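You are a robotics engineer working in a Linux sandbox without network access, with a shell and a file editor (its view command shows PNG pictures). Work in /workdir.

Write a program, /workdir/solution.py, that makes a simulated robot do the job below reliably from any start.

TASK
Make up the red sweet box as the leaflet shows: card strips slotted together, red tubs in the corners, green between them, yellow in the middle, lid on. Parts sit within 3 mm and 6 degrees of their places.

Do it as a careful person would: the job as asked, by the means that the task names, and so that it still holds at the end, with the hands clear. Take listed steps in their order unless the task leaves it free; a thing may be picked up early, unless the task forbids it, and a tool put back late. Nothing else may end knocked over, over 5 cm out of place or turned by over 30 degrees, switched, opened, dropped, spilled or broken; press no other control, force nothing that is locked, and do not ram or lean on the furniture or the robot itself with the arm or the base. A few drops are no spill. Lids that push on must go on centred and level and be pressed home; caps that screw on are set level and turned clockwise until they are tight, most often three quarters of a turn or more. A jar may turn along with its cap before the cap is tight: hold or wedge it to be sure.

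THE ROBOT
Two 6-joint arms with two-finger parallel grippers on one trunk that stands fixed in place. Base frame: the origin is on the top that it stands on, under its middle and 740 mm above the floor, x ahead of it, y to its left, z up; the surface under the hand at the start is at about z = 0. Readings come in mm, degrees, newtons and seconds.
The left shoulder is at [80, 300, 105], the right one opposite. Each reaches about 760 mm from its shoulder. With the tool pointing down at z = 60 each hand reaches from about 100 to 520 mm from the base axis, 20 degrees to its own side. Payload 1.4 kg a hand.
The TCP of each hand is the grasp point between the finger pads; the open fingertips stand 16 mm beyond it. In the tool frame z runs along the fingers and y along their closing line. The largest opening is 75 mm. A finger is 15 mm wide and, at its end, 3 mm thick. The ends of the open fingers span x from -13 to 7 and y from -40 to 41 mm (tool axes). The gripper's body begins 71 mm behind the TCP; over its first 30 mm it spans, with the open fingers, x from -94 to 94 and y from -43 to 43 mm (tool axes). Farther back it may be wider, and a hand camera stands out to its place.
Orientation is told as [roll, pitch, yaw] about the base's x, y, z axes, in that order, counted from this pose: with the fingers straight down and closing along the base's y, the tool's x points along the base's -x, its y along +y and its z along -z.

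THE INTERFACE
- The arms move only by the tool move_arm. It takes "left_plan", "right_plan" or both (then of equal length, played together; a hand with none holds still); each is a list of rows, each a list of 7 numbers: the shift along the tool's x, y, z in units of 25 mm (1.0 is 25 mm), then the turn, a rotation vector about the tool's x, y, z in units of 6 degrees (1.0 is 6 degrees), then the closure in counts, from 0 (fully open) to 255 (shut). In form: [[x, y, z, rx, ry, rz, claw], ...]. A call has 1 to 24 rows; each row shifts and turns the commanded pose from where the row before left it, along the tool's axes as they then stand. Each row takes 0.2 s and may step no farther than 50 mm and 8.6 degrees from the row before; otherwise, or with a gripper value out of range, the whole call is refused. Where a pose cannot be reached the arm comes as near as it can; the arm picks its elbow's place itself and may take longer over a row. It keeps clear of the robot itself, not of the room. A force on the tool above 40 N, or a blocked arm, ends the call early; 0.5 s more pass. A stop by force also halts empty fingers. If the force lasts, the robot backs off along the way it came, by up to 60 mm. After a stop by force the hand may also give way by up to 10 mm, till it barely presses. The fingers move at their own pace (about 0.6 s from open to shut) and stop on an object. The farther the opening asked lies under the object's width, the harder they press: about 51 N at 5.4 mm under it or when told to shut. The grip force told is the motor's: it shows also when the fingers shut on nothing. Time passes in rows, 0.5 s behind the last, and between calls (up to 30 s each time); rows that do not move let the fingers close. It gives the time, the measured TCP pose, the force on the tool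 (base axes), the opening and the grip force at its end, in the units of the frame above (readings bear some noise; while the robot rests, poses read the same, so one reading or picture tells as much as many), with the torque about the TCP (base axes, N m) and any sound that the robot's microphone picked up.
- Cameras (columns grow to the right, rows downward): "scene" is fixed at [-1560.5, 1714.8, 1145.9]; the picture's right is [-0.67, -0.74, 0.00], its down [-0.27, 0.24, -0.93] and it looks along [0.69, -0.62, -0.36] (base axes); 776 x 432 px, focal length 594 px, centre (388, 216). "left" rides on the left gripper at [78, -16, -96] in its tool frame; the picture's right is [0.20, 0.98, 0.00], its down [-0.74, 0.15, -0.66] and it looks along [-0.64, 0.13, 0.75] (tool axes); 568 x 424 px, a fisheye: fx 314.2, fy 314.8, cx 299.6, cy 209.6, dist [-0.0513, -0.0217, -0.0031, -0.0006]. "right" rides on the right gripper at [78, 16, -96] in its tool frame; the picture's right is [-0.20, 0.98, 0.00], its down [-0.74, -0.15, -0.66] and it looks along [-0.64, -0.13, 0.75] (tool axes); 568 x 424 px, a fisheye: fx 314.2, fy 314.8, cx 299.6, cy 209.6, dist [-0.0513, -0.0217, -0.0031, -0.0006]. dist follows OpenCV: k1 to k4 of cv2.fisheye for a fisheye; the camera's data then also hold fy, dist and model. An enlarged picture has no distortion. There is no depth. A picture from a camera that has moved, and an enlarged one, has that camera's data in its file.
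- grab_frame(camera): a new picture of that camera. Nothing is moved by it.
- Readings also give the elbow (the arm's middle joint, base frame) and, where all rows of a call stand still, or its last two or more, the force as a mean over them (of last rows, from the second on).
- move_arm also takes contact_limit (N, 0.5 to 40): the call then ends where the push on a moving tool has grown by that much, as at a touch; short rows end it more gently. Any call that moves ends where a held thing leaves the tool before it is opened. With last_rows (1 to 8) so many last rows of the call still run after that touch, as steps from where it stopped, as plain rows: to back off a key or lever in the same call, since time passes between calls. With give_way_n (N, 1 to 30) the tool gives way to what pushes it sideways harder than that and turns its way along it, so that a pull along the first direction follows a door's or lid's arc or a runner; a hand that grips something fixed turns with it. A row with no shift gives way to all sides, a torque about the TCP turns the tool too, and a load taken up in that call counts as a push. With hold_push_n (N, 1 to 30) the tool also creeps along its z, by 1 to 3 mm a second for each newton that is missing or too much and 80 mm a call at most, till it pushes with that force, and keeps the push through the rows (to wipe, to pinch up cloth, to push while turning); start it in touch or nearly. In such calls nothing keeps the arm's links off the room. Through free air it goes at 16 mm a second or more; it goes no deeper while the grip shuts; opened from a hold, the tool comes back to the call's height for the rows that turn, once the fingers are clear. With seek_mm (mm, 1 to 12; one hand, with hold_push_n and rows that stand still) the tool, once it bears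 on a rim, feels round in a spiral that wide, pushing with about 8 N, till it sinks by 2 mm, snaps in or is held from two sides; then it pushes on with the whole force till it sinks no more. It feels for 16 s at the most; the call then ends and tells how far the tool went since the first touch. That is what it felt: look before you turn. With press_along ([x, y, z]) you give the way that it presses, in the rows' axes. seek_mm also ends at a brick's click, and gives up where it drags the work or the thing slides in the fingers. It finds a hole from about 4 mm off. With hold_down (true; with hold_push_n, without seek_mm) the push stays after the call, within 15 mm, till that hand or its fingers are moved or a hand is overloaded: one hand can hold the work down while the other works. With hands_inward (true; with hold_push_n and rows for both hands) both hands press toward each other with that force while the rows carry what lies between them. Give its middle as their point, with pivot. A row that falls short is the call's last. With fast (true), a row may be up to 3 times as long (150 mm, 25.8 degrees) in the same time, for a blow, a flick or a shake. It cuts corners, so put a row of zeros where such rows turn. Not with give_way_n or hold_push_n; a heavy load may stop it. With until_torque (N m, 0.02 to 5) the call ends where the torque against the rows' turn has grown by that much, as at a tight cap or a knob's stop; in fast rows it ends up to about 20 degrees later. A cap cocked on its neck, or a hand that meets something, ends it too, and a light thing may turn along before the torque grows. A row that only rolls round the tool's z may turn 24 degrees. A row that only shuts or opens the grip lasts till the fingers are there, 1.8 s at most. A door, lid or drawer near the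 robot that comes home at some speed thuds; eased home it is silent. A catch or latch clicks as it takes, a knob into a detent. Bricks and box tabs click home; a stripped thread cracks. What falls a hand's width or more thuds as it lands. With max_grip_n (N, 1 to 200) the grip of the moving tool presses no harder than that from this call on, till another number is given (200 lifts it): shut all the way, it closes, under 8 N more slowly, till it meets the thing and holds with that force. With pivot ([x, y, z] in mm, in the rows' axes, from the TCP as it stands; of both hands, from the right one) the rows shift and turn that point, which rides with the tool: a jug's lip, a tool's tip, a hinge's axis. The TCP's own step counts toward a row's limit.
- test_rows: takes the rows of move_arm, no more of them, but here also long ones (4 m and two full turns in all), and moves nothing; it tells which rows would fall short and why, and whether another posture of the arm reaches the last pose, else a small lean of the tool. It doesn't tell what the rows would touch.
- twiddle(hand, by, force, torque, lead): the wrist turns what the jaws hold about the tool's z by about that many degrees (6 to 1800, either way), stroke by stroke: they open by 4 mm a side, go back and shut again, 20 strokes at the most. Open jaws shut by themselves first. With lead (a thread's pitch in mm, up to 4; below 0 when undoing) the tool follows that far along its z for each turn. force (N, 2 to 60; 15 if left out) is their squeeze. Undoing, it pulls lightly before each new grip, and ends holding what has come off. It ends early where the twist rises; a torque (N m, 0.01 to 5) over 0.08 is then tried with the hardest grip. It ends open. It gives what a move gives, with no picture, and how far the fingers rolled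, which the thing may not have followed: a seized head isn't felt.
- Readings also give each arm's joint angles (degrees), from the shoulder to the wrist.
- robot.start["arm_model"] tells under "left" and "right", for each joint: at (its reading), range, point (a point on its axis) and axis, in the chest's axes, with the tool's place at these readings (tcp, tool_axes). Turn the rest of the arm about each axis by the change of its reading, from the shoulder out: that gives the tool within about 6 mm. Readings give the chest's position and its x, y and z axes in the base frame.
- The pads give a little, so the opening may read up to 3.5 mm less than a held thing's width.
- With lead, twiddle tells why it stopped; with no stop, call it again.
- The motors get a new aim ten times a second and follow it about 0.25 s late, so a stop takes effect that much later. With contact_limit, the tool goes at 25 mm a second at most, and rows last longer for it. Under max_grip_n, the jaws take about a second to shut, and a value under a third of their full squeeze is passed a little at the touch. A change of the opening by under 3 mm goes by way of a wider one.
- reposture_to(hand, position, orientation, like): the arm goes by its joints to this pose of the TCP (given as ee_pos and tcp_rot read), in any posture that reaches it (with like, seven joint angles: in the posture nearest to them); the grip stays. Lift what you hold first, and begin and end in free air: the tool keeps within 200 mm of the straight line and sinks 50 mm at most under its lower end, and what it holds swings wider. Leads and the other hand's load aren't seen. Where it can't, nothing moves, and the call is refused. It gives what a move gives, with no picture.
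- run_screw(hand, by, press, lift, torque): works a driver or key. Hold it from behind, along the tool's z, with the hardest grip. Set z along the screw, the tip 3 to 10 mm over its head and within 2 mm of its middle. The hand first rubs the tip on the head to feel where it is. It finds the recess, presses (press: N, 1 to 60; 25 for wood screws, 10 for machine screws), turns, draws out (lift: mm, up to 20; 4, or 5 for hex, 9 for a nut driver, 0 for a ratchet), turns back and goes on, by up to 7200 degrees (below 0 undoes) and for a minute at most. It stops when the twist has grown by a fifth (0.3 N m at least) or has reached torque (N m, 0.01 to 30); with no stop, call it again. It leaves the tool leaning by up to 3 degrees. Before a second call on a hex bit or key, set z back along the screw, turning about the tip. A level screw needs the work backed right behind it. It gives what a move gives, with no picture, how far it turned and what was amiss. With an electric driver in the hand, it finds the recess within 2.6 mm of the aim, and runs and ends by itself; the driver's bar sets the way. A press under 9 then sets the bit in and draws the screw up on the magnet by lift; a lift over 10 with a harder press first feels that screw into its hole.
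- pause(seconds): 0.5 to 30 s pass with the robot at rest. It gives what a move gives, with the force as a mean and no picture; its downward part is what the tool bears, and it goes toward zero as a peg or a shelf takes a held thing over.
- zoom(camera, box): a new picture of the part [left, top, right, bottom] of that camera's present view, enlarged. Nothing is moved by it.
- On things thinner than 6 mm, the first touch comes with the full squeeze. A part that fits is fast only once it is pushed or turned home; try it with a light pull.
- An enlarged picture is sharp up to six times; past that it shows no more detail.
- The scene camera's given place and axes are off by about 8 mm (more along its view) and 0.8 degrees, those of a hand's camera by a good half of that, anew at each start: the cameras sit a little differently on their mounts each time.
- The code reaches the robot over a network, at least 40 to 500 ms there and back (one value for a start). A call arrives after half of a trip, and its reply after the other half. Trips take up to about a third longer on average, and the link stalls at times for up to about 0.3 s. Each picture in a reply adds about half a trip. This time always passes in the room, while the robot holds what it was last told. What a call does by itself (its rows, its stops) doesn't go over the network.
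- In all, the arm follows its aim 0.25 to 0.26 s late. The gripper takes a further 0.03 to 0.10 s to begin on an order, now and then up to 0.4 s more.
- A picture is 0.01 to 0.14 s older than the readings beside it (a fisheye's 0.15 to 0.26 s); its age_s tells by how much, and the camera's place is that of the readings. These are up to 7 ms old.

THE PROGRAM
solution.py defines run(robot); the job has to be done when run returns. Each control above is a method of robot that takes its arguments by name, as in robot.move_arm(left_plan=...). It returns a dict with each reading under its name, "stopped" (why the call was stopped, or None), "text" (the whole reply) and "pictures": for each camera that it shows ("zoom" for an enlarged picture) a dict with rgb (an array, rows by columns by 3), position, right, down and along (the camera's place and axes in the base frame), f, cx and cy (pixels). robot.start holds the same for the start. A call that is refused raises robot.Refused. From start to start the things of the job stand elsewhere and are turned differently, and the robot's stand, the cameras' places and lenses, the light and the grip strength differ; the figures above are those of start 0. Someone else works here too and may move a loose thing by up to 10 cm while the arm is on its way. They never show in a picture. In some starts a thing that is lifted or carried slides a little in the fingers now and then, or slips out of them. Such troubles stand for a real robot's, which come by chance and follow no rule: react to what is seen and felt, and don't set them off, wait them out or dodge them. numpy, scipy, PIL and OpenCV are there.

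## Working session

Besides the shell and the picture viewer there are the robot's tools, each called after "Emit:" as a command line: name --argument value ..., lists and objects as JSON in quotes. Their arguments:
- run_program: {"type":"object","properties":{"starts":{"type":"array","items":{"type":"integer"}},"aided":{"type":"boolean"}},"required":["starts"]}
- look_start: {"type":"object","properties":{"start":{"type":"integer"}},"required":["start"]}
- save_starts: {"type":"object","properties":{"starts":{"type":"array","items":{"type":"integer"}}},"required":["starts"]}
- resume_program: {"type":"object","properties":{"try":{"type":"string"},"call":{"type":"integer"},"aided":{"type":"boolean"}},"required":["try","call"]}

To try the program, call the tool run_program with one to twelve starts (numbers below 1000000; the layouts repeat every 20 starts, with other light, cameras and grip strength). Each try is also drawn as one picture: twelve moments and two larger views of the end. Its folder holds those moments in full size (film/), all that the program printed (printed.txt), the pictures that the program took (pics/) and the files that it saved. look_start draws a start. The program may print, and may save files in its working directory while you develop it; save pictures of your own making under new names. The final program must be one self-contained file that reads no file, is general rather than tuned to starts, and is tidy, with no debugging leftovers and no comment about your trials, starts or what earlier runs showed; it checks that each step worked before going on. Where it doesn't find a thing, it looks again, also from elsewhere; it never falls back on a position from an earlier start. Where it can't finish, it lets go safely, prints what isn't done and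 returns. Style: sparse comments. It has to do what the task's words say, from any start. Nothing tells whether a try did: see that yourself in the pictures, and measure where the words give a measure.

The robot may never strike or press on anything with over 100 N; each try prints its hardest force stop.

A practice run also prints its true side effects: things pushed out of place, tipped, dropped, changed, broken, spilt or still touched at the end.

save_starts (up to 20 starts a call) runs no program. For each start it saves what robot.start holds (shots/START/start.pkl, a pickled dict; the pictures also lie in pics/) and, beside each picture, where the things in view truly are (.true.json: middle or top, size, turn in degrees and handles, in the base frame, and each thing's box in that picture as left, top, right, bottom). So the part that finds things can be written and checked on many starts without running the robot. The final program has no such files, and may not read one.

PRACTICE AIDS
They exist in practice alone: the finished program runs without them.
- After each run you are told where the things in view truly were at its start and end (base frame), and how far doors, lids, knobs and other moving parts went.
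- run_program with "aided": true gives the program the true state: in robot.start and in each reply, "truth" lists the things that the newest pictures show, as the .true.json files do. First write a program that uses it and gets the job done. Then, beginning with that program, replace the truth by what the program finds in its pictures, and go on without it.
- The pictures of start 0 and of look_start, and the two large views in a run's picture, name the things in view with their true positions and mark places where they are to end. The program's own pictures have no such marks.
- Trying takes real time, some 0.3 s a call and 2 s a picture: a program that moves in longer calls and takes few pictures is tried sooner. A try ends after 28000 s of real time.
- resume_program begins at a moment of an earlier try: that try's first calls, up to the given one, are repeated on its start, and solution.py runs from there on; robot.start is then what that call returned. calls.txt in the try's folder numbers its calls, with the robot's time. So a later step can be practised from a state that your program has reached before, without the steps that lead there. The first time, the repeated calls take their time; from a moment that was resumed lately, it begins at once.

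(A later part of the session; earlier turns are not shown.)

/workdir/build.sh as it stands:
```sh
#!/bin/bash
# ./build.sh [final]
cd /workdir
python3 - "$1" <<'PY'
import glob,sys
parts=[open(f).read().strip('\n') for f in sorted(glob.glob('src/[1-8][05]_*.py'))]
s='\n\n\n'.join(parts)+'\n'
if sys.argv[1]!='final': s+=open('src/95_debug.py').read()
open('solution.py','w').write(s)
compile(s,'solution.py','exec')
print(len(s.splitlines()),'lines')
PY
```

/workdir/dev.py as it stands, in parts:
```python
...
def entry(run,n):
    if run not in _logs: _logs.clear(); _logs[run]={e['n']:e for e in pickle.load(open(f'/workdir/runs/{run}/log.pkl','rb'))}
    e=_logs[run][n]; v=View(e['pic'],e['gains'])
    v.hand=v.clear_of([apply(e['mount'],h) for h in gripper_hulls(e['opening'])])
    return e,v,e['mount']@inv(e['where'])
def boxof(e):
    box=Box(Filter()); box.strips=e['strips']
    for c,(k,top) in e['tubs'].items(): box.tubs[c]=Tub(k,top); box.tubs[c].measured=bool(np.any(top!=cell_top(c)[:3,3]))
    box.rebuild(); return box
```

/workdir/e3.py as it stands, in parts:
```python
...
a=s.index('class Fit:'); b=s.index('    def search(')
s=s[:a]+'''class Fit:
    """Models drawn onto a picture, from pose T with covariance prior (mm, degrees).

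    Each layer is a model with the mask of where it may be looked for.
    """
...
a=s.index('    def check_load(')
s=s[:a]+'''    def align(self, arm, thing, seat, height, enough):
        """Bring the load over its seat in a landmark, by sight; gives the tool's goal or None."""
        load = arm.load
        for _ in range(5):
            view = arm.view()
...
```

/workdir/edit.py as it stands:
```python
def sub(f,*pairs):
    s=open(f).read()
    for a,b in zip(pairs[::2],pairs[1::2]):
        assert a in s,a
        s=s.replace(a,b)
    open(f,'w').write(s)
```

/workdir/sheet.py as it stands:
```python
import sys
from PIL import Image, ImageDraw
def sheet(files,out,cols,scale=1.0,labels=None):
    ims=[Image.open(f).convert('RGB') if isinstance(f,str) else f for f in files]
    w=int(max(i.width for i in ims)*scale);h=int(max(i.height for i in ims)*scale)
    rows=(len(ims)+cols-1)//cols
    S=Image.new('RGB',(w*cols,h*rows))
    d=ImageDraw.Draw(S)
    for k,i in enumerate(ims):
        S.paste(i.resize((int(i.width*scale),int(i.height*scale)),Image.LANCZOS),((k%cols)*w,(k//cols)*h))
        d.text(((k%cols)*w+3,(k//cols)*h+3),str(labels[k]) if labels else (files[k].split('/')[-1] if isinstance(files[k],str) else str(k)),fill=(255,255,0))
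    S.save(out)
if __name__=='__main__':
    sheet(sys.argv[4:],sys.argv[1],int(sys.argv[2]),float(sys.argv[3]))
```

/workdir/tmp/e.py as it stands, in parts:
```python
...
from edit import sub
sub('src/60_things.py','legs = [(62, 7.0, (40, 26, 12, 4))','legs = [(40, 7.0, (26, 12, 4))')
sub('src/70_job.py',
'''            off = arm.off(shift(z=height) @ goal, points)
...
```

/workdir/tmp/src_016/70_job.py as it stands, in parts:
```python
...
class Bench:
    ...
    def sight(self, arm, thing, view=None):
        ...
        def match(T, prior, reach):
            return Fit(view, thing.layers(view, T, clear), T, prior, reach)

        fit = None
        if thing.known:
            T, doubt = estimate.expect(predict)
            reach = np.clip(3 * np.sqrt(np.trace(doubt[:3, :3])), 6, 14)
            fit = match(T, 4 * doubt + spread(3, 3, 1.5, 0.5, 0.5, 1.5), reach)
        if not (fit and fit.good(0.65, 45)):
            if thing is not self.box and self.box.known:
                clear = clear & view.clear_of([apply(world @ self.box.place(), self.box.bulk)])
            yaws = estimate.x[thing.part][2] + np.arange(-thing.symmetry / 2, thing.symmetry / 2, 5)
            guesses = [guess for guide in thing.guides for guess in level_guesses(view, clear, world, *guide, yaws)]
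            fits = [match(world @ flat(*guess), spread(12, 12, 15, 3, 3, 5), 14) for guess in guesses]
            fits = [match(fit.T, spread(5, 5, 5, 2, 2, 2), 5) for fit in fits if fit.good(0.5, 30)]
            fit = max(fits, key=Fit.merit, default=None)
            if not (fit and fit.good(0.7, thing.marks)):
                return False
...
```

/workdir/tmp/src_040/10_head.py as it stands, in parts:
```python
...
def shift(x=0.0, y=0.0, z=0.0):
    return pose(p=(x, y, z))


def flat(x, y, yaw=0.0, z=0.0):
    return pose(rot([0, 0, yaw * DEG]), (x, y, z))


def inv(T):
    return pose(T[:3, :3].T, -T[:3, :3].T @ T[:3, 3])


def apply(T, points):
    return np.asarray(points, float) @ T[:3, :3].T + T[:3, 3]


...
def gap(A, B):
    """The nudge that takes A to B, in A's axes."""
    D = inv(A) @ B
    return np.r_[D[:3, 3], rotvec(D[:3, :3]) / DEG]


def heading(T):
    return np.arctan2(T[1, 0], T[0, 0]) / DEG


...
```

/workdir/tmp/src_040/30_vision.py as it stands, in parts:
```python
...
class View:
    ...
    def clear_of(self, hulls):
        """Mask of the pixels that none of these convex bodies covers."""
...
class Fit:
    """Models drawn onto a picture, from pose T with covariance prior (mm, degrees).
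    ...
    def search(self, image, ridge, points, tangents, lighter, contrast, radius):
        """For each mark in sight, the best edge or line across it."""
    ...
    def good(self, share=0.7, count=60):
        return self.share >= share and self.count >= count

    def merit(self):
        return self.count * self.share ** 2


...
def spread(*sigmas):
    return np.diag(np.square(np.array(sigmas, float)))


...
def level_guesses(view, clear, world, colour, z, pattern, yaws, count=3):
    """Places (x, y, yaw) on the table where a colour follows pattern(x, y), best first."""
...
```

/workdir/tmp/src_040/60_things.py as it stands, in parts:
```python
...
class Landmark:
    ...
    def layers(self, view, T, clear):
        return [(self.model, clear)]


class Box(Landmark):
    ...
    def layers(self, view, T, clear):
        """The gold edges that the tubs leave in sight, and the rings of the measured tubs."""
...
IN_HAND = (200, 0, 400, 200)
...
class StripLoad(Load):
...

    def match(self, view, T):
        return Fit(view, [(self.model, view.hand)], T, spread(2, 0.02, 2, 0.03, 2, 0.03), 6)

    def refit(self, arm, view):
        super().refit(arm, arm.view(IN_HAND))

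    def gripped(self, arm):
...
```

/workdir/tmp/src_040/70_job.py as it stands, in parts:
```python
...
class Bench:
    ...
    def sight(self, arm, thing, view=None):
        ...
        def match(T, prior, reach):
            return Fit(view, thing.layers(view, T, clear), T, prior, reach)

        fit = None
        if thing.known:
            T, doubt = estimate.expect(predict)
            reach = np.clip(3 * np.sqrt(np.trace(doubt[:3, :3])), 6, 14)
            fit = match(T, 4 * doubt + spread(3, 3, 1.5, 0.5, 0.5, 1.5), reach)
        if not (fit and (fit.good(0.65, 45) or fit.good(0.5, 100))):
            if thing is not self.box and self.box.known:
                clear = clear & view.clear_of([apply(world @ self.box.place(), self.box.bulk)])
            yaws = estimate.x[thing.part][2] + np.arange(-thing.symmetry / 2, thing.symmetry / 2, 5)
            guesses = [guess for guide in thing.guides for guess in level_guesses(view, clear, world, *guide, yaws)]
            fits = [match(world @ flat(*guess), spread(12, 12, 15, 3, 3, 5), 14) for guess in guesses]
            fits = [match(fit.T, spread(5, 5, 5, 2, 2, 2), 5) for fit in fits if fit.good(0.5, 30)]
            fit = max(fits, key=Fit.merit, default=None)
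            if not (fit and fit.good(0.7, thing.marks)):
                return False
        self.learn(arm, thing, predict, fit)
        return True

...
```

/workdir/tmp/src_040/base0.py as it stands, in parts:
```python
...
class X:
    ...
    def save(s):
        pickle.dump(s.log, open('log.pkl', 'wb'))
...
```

```bash
cd /workdir && python3 - <<'EOF'
from edit import sub
sub('src/70_job.py','''        if not (fit and (fit.good(0.65, 45) or fit.good(0.5, 100))):
''','''        if not (fit and fit.good(0.65, 45)):
''','''            fit = max(fits, key=Fit.merit, default=None)
            if not (fit and fit.good(0.7, thing.marks)):
                return False
''','''            fit = max((fit for fit in fits if fit.good(0.7, thing.marks)), key=Fit.merit, default=fit)
            if not (fit and (fit.good(0.7, thing.marks) or fit.good(0.5, 100))):
                return False
''')
EOF
cat > t68.py <<'EOF'
from dev import *
for run,n in (('041_start82',10),('039_start29',70),('035_start83',146),('034_start51',92),('036_start71',143),('034_start54',58)):
    e,view,world=entry(run,n); box=boxof(e); clear=view.hand
    if e['load']:
        hulls={'lid':LidLoad,'strip':StripLoad}.get(e['load'][0],TubLoad).hulls
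        clear=clear&view.clear_of([apply(e['mount']@e['load'][1],h) for h in hulls])
    P=e['places']['box']; t=time.time()
    match=lambda T,prior,reach: Fit(view,box.layers(view,T,clear),T,prior,reach)
    yaws=heading(P)+np.arange(-45,45,5)
    guesses=[g for guide in box.guides for g in level_guesses(view,clear,world,*guide,yaws)]
    fits=[match(world@flat(*g),spread(12,12,15,3,3,5),14) for g in guesses]
    fits=[match(f.T,spread(5,5,5,2,2,2),5) for f in fits if f.good(0.5,30)]
    print(run,n,round(time.time()-t,1),[(round(f.share,2),f.count,gap(world@P,f.T).round(1).tolist()) for f in fits])
EOF
python3 t68.py
```

```text
041_start82 10 0.3 [(0.91, 488, [6.9, 14.8, 2.6, 1.5, -1.1, 0.9])]
039_start29 70 0.5 [(0.83, 246, [-0.0, -6.2, 2.4, -0.1, -0.1, -0.4])]
035_start83 146 0.8 [(0.64, 142, [0.6, 0.7, -0.4, 0.2, 0.0, 0.1])]
034_start51 92 0.7 [(0.68, 103, [-0.9, 0.6, 0.2, -0.6, -0.3, 0.2])]
036_start71 143 0.6 [(0.68, 92, [-0.4, -0.8, 0.4, -0.3, -0.1, -0.1])]
034_start54 58 0.5 [(0.69, 307, [0.3, -0.1, 0.2, -0.1, -0.1, -0.0])]
```

```bash
cd /workdir && ls runs/041_start87/ov0{7,8,9}* runs/041_start87/ov1{0,1,2}* | xargs -n1 basename | tr '\n' ' '; grep -v "settle\|sight\|LOCATE\| tubs " runs/041_start87/trace.txt | awk -F'[][ ]+' '$2>=323 && $2<=560' | cut -c1-140 | awk 'NR<14 || /TROUBLE|TAKE|RELEASE|load|CHECK|FOUND|gripped/' | head -60; python3 -c "
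from PIL import Image
import glob
fs=[glob.glob('runs/041_start87/ov%03d_load.jpg'%n)[0] for n in (78,80,95,100)]
W=Image.new('RGB',(1136,1136))
for k,f in enumerate(fs): W.paste(Image.open(f),(k%2*568,k//2*568))
W.resize((1000,1000)).save('tmp/a.jpg',quality=88)"
```

```text
ov071_box.jpg ov078_load.jpg ov079_box.jpg ov080_load.jpg ov081_box.jpg ov082_load.jpg ov083_box.jpg ov084_box.jpg ov085_load.jpg ov086_box.jpg ov087_load.jpg ov088_box.jpg ov089_box.jpg ov090_load.jpg ov091_box.jpg ov092_load.jpg ov093_box.jpg ov094_box.jpg ov095_load.jpg ov096_box.jpg ov097_load.jpg ov098_box.jpg ov099_box.jpg ov100_load.jpg ov101_box.jpg ov102_load.jpg ov103_box.jpg ov104_load.jpg ov105_box.jpg ov106_load.jpg ov107_box.jpg ov108_load.jpg ov109_box.jpg ov110_box.jpg [323 p78 ] gripped 0.98/153 [ 2.8 -0.6 -0.  -0.2 -0.   0.4] [ 3.2  0.6 -1.1]
[323 p78 ] RELEASE strip tool [ -0.3  -0.2 -45. ] load in box [-49.5 -74.3 132.8  -1.  -68.8]
[324 p78 ] grip 56 -> 55.6 0.0 moved [ 0.2  0.  -0.5  0.2  0.1 -0.1]
[332 p80 ] load strip 0.92/144 [ 1.6  0.  -0.1  0.1 -1.   0. ] 
[337 p82 ] load strip 0.94/147 [ 1.2  0.  -0.1  0.1  0.1  0. ] 
[339 p82 ] push z 73.4 miss [0.5 0.8 2.4] [ 0.1 -0.4 -0.1] F [0.2 0.  2.4] lag [ 0.   0.8  0.5 -0.4 -0.5 -0.4]
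[340 p82 ] push z 64.4 miss [1.6 3.1 9.3] [ 0.5 -0.9 -0.3] F [4.  4.1 7.7] lag [ 0.1  0.8  1.6 -0.9  0.6  0. ]
[341 p82 ] push z 63.3 miss [2.5 4.2 9.2] [ 0.8 -1.6 -0.1] F [2.8 4.5 4. ] lag [-0.2  0.1  1.   0.   0.5 -0.6]
[342 p82 ] push z 65.5 miss [0.9 1.4 7.5] [ 0.5 -1.3 -0. ] F [-2.9 -4.9  0.8] lag [ 0.4  1.7 -0.7  1.   0.9  0.2]
[343 p82 ] push z 64.4 miss [3.6 4.4 8.2] [ 0.8 -1.6 -0.2] F [ 1.1 -0.5  4.4] lag [ 0.5  0.9  1.2  0.1  0.9 -0.4]
[344 p82 ] push z 64.4 miss [-0.1  3.2  8.5] [ 0.7 -1.3  0.1] F [-3.3 -2.8  2.7] lag [-0.4  1.6 -0.3  0.9  0.7 -0.9]
[352 p85 ] load strip 0.85/134 [ 1.7  0.  -0.1  0.   0.2  0. ] 
[358 p87 ] load strip 0.88/139 [ 2.1  0.  -0.   0.   0.   0. ] 
[375 p90 ] load strip 0.88/137 [ 2.1  0.  -0.1  0.   0.4  0. ] 
[379 p92 ] load strip 0.87/135 [ 2.2 -0.   0.   0.   0.   0. ] 
[399 p95 ] load strip 0.87/136 [ 2.  -0.  -0.1  0.   0.4  0. ] 
[407 p97 ] load strip 0.85/132 [ 2.1 -0.   0.   0.   0.   0. ] 
[422 p100] load strip 0.88/138 [-7.   0.  -0.2 -0.   0.3 -0. ] SLID
[428 p102] load strip 0.87/136 [ 2.2  0.   0.1  0.   0.2 -0. ] 
[436 p104] load strip 0.86/134 [ 2.3 -0.  -0.1 -0.  -0.1  0. ] 
[440 p106] load strip 0.86/133 [ 2.2 -0.   0.  -0.   0.   0. ] 
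[445 p108] load strip 0.87/137 [-5.6  0.   0.   0.   0.1  0. ] SLID
[455 p109] TROUBLE the strip does not go into its place
[462 p109] RELEASE strip tool [52.4 19.8 -0.2] load in box [-50.9 -57.7  75.1   0.4   0.1]ls: cannot access 'runs/041_start87/ov12*': No such file or directory
```

View /workdir/tmp/a.jpg

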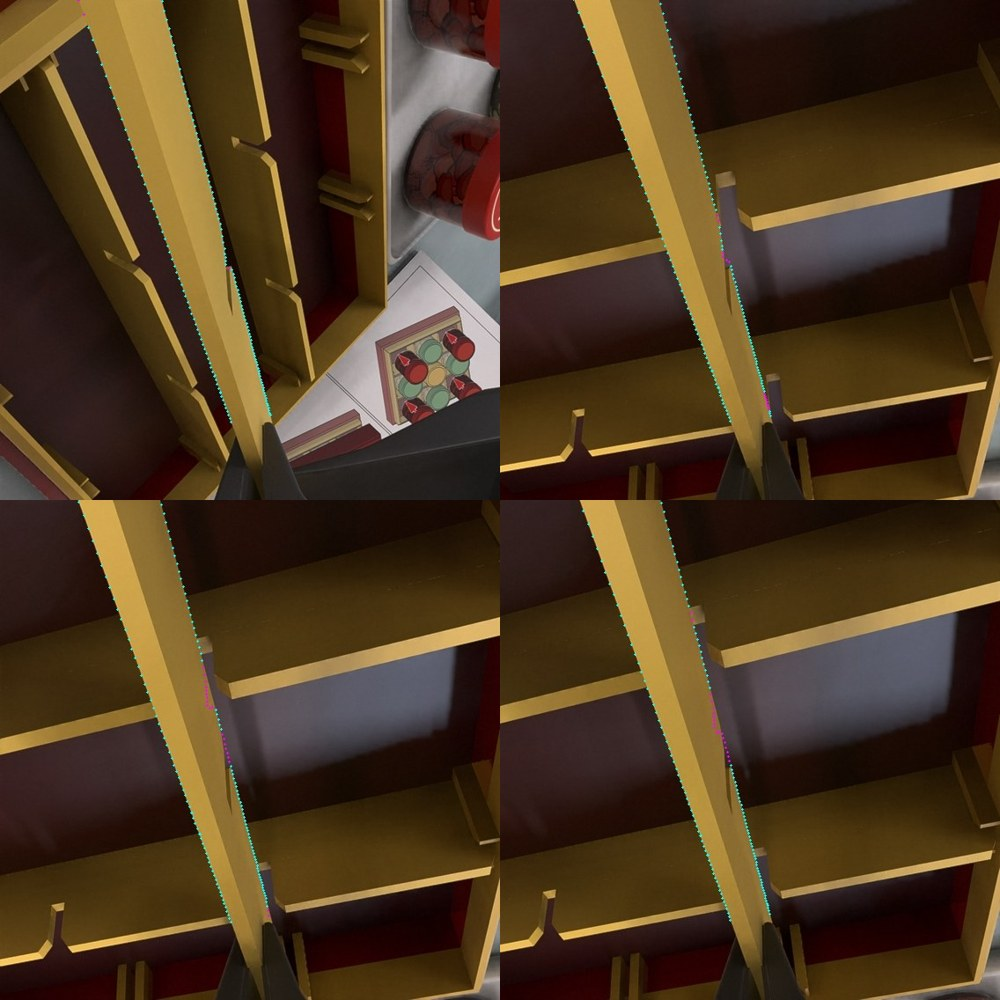

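```bash
cd /workdir && python3 - <<'EOF'
import glob,re,numpy as np
rows=[]
for f in sorted(glob.glob('runs/03[4569]_*/trace.txt')+glob.glob('runs/041*/trace.txt')):
    cur=None;k=0
    for l in open(f):
        if 'gripped' in l and 'cannot' not in l: cur=[];p=l[:11]
        m=re.search(r'load strip (\S+) \[(.*?)\]',l)
        if m and cur is not None: cur.append((m[1],[float(x) for x in m[2].split()]))
        if 'RELEASE strip' in l and cur:
            rows.append((f[5:16],p,len(cur),round(sum(c[1][0] for c in cur),1),[(c[0],c[1][0],c[1][2],c[1][4]) for c in cur][:4])); cur=None
d=np.array([r[3] for r in rows]); print(len(rows),np.percentile(abs(d),[50,90,95,99]))
for r in rows:
    if abs(r[3])>0.9 or r[2]>3: print(*r)
EOF
```

```text
194 [0.1   0.3   0.6   6.342]
034_start48 [151 p40 ]  7 -0.2 [('0.97/156', 0.1, -0.0, 0.1), ('0.98/157', -0.1, 0.2, 0.0), ('0.99/158', -0.1, 0.1, -0.1), ('0.99/158', -0.0, 0.0, -0.0)]
034_start53 [ 85 p25 ]  11 0.9 [('0.93/160', 0.3, 0.3, -2.3), ('0.91/157', 0.5, 0.3, -0.2), ('0.88/152', 1.8, 0.2, 0.4), ('0.87/148', 2.9, -0.1, -0.1)]
035_start63 [184 p47 ]  10 -0.9 [('0.78/131', -0.4, 0.2, -5.5), ('0.90/151', -0.4, -1.3, 1.1), ('0.87/144', -0.2, 0.0, -0.1), ('0.90/149', 0.0, -0.1, 0.0)]
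035_start68 [135 p34 ]  5 -0.0 [('0.97/155', 0.3, 0.0, 0.4), ('0.99/157', -0.1, 0.2, 0.0), ('0.99/157', -0.1, 0.1, -0.1), ('0.99/157', -0.1, 0.1, -0.1)]
035_start75 [163 p42 ]  8 0.0 [('0.99/156', 0.2, -0.1, -0.4), ('0.99/155', -0.1, 0.1, 0.0), ('0.93/146', -0.0, -0.0, 0.0), ('0.97/152', -0.1, 0.0, 0.0)]
035_start88 [ 70 p22 ]  4 -0.1 [('0.97/168', 0.1, -0.1, -0.1), ('0.97/166', -0.1, 0.3, -0.0), ('0.97/166', -0.1, 0.2, 0.0), ('0.97/166', 0.0, 0.1, -0.2)]
035_start90 [101 p29 ]  4 0.1 [('0.95/152', 0.1, 0.2, -1.4), ('0.95/153', -0.0, 0.1, -0.1), ('0.95/153', 0.0, 0.1, 0.1), ('0.95/153', -0.0, 0.0, -0.0)]
036_start61 [126 p35 ]  2 2.0 [('0.94/137', 2.1, -0.0, -0.8), ('0.97/141', -0.1, 0.2, -0.1)]
036_start76 [134 p37 ]  5 0.0 [('0.96/158', 0.2, -0.0, 0.6), ('0.96/156', -0.1, 0.2, -0.0), ('0.96/158', -0.0, 0.1, -0.1), ('0.97/159', -0.1, 0.1, -0.1)]
039_start29 [123 p33 ]  2 1.7 [('0.95/157', 1.7, -0.3, 0.6), ('0.96/158', -0.0, 0.1, 0.1)]
039_start32 [140 p40 ]  2 -6.9 [('0.98/142', -7.1, 0.2, 0.7), ('0.97/140', 0.2, 0.3, 0.4)]
039_start33 [159 p42 ]  2 6.3 [('0.87/139', 6.9, 0.4, 1.0), ('0.88/141', -0.6, -0.5, -0.4)]
039_start34 [139 p38 ]  2 2.8 [('0.96/145', 2.9, 0.0, -0.1), ('0.93/143', -0.1, 0.2, 0.0)]
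039_start38 [201 p52 ]  5 -0.2 [('1.00/155', 0.0, 0.0, -1.7), ('0.99/153', -0.2, 0.2, 0.1), ('0.99/154', -0.0, 0.1, 0.0), ('0.99/154', -0.0, 0.1, -0.0)]
041_start87 [323 p78 ]  13 9.1 [('0.92/144', 1.6, -0.1, -1.0), ('0.94/147', 1.2, -0.1, 0.1), ('0.85/134', 1.7, -0.1, 0.2), ('0.88/139', 2.1, -0.0, 0.0)]
```

```bash
cd /workdir && grep "load strip\|gripped" runs/034_start53/trace.txt | sed -n 3,16p | cut -c1-100; cat > t69.py <<'EOF'
from dev import *
def scan(run,ns):
    for n in ns:
        e,view,world=entry(run,n); load=StripLoad(len(e['strips'])<2); T=e['load'][1]
        f0=load.match(view,e['mount']@T); T0=inv(e['mount'])@f0.T
        out=[]
        for x in range(-12,13,2):
            S=T0.copy(); S=S@shift((x-T0[0,3])/T0[0,0])
            f=Fit(view,[(load.model,view.hand)],e['mount']@S,spread(0.1,0.02,2,0.03,2,0.03),3)
            out.append(f'{f.merit():.0f}')
        print(run[4:],n,'x was %.1f fit %.1f'%(T[0,3],T0[0,3]),'|',' '.join(out))
if __name__=='__main__':
    print(' '*45,list(range(-12,13,2)))
    scan('041_start87',(80,82,85,87,90,95,100,104))
    import re
    for run in ('034_start53','039_start33','036_start61'):
        ns=[int(m) for m in re.findall(r'p(\d+)\s*\] load strip',open(f'runs/{run}/trace.txt').read())]
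        scan(run,ns)
EOF
python3 t69.py
```

```text
[ 85 p25 ] gripped 0.83/143 [ 0.7  0.1  0.   0.3 -0.   0.2] [-0.9  0.1 -0.2]
[ 90 p27 ] load strip 0.93/160 [ 0.3  0.   0.3  0.  -2.3 -0. ] 
[ 94 p29 ] load strip 0.91/157 [ 0.5  0.   0.3  0.  -0.2 -0. ] 
[109 p32 ] load strip 0.88/152 [ 1.8  0.   0.2  0.   0.4 -0. ] 
[116 p34 ] load strip 0.87/148 [ 2.9 -0.  -0.1 -0.  -0.1 -0. ] SLID
[121 p36 ] load strip 0.97/167 [-5.2 -0.1 -1.2 -0.   1.4 -0.1] SLID
[126 p38 ] load strip 0.94/161 [ 0.1 -0.   0.4 -0.  -0.5  0. ] 
[140 p41 ] load strip 0.94/161 [0.2 0.  0.1 0.  0.  0. ] 
[156 p44 ] load strip 0.90/155 [ 0.8  0.   0.1  0.  -0.1  0. ] 
[174 p47 ] load strip 0.89/152 [ 2.7  0.  -0.1 -0.   0.5 -0. ] SLID
[177 p49 ] load strip 0.97/168 [-3.5 -0.1 -1.  -0.   1.2 -0.1] SLID
[181 p51 ] load strip 0.94/162 [ 0.3  0.   0.6  0.  -0.6  0. ] 
[208 p55 ] gripped 0.86/136 [ 1.   0.1  0.   0.3 -0.  -0.1] [-0.8  0.1  0.6]
[214 p57 ] load strip 0.97/154 [ 0.5 -0.  -0.  -0.  -1.3  0. ] 
                                              [-12, -10, -8, -6, -4, -2, 0, 2, 4, 6, 8, 10, 12]
start87 80 x was 3.2 fit 4.7 | 60 69 80 87 91 95 100 113 120 102 101 98 95
start87 82 x was 4.7 fit 5.9 | 74 83 94 107 110 119 124 140 148 124 117 111 110
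start87 85 x was 5.9 fit 7.4 | 61 66 76 88 94 102 107 119 126 102 96 90 92
start87 87 x was 7.4 fit 9.4 | 73 82 88 101 104 114 116 137 142 121 112 106 106
start87 90 x was 9.4 fit 11.4 | 77 82 93 102 108 115 120 137 145 121 116 109 107
start87 95 x was 13.4 fit 15.3 | 78 85 97 105 113 120 125 141 150 124 119 114 111
start87 100 x was 17.3 fit 19.0 | 76 83 92 105 107 114 118 134 147 120 115 108 107
start87 104 x was 12.8 fit 15.0 | 74 83 92 101 107 114 120 132 148 117 112 108 104
start53 21 x was -1.4 fit -1.3 | 89 90 100 101 105 117 115 101 97 93 89 88 88
start53 27 x was -0.9 fit -1.2 | 90 92 89 104 104 119 123 97 92 90 87 88 88
start53 29 x was -1.2 fit -1.7 | 90 89 88 108 109 119 132 101 93 90 88 91 88
start53 32 x was -1.7 fit -3.5 | 88 92 92 103 108 114 130 100 96 89 90 89 87
start53 34 x was -3.5 fit -6.4 | 90 90 89 108 113 119 128 98 92 90 90 89 90
start53 36 x was -6.4 fit -8.7 | 90 89 89 108 109 119 131 98 96 90 93 89 92
start53 38 x was -1.2 fit -1.3 | 91 92 100 103 108 119 116 102 97 91 88 87 88
start53 41 x was -1.3 fit -1.5 | 91 92 100 99 104 119 116 106 93 91 88 88 88
start53 44 x was -1.5 fit -2.3 | 93 92 100 107 108 123 112 106 97 91 87 90 89
start53 47 x was -2.3 fit -5.0 | 93 92 101 102 112 120 113 101 95 91 88 89 89
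start53 49 x was -5.0 fit -7.9 | 93 89 102 105 113 125 120 106 98 91 88 89 88
start53 51 x was -1.5 fit -1.8 | 91 86 98 101 103 140 109 101 97 91 91 87 87
start53 57 x was -0.8 fit -1.3 | 87 93 105 109 113 148 119 110 112 103 97 95 96
start53 59 x was -1.3 fit -1.4 | 93 99 109 116 123 154 127 117 114 110 104 106 98
start53 65 x was -0.6 fit -0.4 | 89 98 106 110 114 128 153 120 119 114 105 107 105
start53 67 x was -0.4 fit -0.4 | 91 100 110 114 117 128 153 117 116 113 107 107 107
start33 21 x was 0.4 fit 0.4 | 87 88 93 101 115 120 149 114 111 108 103 101 91
start33 27 x was -1.7 fit -1.8 | 84 88 92 101 117 152 117 111 108 102 102 100 100
start33 29 x was -1.8 fit -1.7 | 86 88 92 102 119 152 117 111 108 103 103 101 100
start33 44 x was 2.9 fit 3.8 | 52 55 57 65 68 75 75 74 79 82 108 93 82
start33 46 x was 9.2 fit 8.8 | 58 68 74 81 86 97 97 97 104 110 128 101 93
start33 59 x was 0.8 fit 1.1 | 88 97 99 106 120 119 164 127 114 118 110 108 100
start61 24 x was -0.9 fit -0.9 | 89 77 75 80 80 87 98 85 79 74 71 71 74
start61 31 x was 0.2 fit 0.2 | 88 81 78 82 83 86 138 87 87 83 72 71 70
start61 37 x was 1.0 fit -1.1 | 76 74 76 81 76 115 89 80 79 74 69 68 58
start61 39 x was -1.1 fit -1.0 | 80 82 82 83 82 108 92 82 87 78 75 61 63
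start61 45 x was -0.3 fit -0.2 | 80 81 84 80 86 85 135 85 86 83 82 72 65
start61 47 x was -0.2 fit -0.2 | 82 84 86 89 88 91 135 85 90 87 78 67 68
```

```bash
cd /workdir && python3 - <<'EOF'
from edit import sub
sub('src/60_things.py','''    def match(self, view, T):
        return Fit(view, [(self.model, view.hand)], T, spread(2, 0.02, 2, 0.03, 2, 0.03), 6)

    def refit(self, arm, view):
        super().refit(arm, arm.view(IN_HAND))
''','''    def match(self, view, T, reach=6):
        return Fit(view, [(self.model, view.hand)], T, spread(0.3, 0.02, 2, 0.03, 2, 0.03), reach)

    def refit(self, arm, view):
        """Only its slot tells where it sits lengthwise, so that is searched step by step."""
        view = arm.view(IN_HAND)
        super().refit(arm, view)
        fits = {x: self.match(view, arm.mount @ self.T @ shift(x), 3) for x in range(-10, 11)}
        fit = fits[max(fits, key=lambda x: fits[x].merit() - abs(x))]
        if fit.good(0.6, self.marks):
            self.T = inv(arm.mount) @ fit.T
''')
EOF
cat > t70.py <<'EOF'
from dev import *
import re,sys,types
from multiprocessing import Pool
def one(run):
    txt=open(f'runs/{run}/trace.txt').read(); out=[]
    for n,sh,ch in re.findall(r'p(\d+)\s*\] load strip (\S+) \[(.*?)\]',txt):
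        n=int(n); e,view,world=entry(run,n); load=StripLoad(len(e['strips'])<2); T=load.T=e['load'][1]
        old=np.array(ch.split(),float); t=time.process_time()
        load.refit(types.SimpleNamespace(view=lambda b:view,mount=e['mount']),None)
        out.append((run,n,sh,old,gap(T,load.T),time.process_time()-t))
    return out
if __name__=='__main__':
    runs=[r[5:] for r in sorted(glob.glob('runs/03[4569]_*')+glob.glob('runs/041*'))]
    with Pool(4) as p: res=sum(p.map(one,runs),[])
    d=np.array([r[4]-r[3] for r in res]); print(len(res),'time',np.mean([r[5] for r in res])); print(np.percentile(abs(d),[50,90,97],axis=0)); print('mean',np.median(d,axis=0))
    for r in res:
        if abs(r[4]-r[3]).max()>1.0: print(r[0],r[1],r[2],r[3][[0,2,4]],r[4][[0,2,4]].round(1))
EOF
nproc; OMP_NUM_THREADS=1 timeout 570 python3 t70.py
```

```text
2
370 time 0.2632456490945944
[[0.06 0.02 0.11 0.02 0.06 0.02]
 [0.5  0.05 0.33 0.06 0.24 0.05]
 [3.81 0.06 0.53 0.07 0.36 0.07]]
mean [-0.04  0.02  0.06  0.01 -0.03 -0.  ]
034_start53 32 0.88/152 [1.8 0.2 0.4] [-1.   0.6  0.2]
034_start53 34 0.87/148 [ 2.9 -0.1 -0.1] [-2.7  0.1 -0.3]
034_start53 36 0.97/167 [-5.2 -1.2  1.4] [-5.4  0.  -0.2]
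034_start53 44 0.90/155 [ 0.8  0.1 -0.1] [-0.4  0.2 -0.2]
034_start53 47 0.89/152 [ 2.7 -0.1  0.5] [-1.1  0.2  0.2]
034_start53 49 0.97/168 [-3.5 -1.   1.2] [-3.6  0.1 -0.3]
035_start63 49 0.78/131 [-0.4  0.2 -5.5] [-0.4 -1.6 -3.9]
035_start67 51 0.96/164 [ 0.  -0.1 -0.1] [ 1.1 -0.  -0.1]
035_start67 53 0.96/163 [-0.  0.  0.] [1. 0. 0.]
039_start33 44 0.87/139 [6.9 0.4 1. ] [5.8 0.1 0.9]
039_start33 46 0.88/141 [-0.6 -0.5 -0.4] [-1.8 -0.6 -0.5]
041_start87 80 0.92/144 [ 1.6 -0.1 -1. ] [-0.2 -0.5 -0.9]
041_start87 82 0.94/147 [ 1.2 -0.1  0.1] [-1.6 -0.3  0.2]
041_start87 85 0.85/134 [ 1.7 -0.1  0.2] [-3.1 -0.2  0.2]
041_start87 87 0.88/139 [ 2.1 -0.   0. ] [-4.5 -0.   0.1]
041_start87 90 0.88/137 [ 2.1 -0.1  0.4] [-6.5 -0.   0.5]
041_start87 92 0.87/135 [2.2 0.  0. ] [-8.6  0.   0.1]
041_start87 95 0.87/136 [ 2.  -0.1  0.4] [-9.6 -0.   0.4]
041_start87 97 0.85/132 [2.1 0.  0. ] [-12.4  -0.1   0. ]
041_start87 100 0.88/138 [-7.  -0.2  0.3] [-15.1  -0.2   0.3]
041_start87 102 0.87/136 [2.2 0.1 0.2] [-8.1 -0.1  0.2]
041_start87 104 0.86/134 [ 2.3 -0.1 -0.1] [-9.6 -0.1 -0. ]
041_start87 106 0.86/133 [2.2 0.  0. ] [-9.4 -0.   0.1]
041_start87 108 0.87/137 [-5.6  0.   0.1] [-9.4 -0.   0.1]
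```

```bash
cd /workdir && rm -rf tmp/src_042 && cp -r src tmp/src_042 && echo '{}' > mode.json && ./build.sh final && grep -nE "open\(|pickle|truth|import |print\(|sleep|start [0-9]|trial|debug" solution.py; awk 'length>120' solution.py | wc -l; grep -n "#" solution.py | grep -v -- "-----" ; python3 -m pyflakes solution.py 2>&1 | head; python3 - <<'EOF'
import ast,re
s=open('solution.py').read(); t=ast.parse(s)
names={n.name for n in ast.walk(t) if isinstance(n,(ast.FunctionDef,ast.ClassDef))}|{x.id for n in t.body if isinstance(n,ast.Assign) for tg in n.targets for x in ast.walk(tg) if isinstance(x,ast.Name)}
print('unused:',[n for n in names if len(re.findall(r'\b'+n+r'\b',s))<2])
EOF
```

```text
2055 lines
2:from collections import Counter, namedtuple
3:from contextlib import suppress
4:from itertools import chain
6:import cv2
7:import numpy as np
8:from scipy.linalg import block_diag
9:from scipy.ndimage import gaussian_filter, map_coordinates
10:from scipy.spatial import ConvexHull, distance
11:from scipy.spatial.transform import Rotation
2050:        print("The box is made up.")
2052:        print(f"Not done: {job.undone()} not in place, because {trouble}.")
0
13:# Part sizes in mm.
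18:# Finger cross-sections in the tool frame: z, near x, far x, inner y, outer y.
20:# Where the search for each thing begins; nothing is handled before it has been seen.
792:# Degrees by which friction makes each joint trail its aim.
794:# Part of the tool's error that holds only near the present posture.
1150:# Places to look from, about an arm's base: radius, azimuth and the hand's turn, inward.
1171:    # ---- moving
1229:    # ---- looking
1324:    # ---- planning
1371:    # ---- taking and putting
1584:    # ---- tubs
1645:    # ---- strips
1666:                # A hand that pinches it sees it edge-on, which tells its sideways place at most.
1691:        # It lies flat: one hand lifts it by its edges and passes it to the other.
1752:    # ---- strips
1820:    # ---- tubs
1857:            # Where no arm reaches both well, the tub is passed on through another cell.
1873:            # The list of tubs may be out of date, or others must go first.
1900:                # Glare can hide the colour, but hardly the ring; the tub may also lean a little.
1959:    # ---- lid
1993:    # ---- the whole
python3.13: No module named pyflakes
unused: []
```

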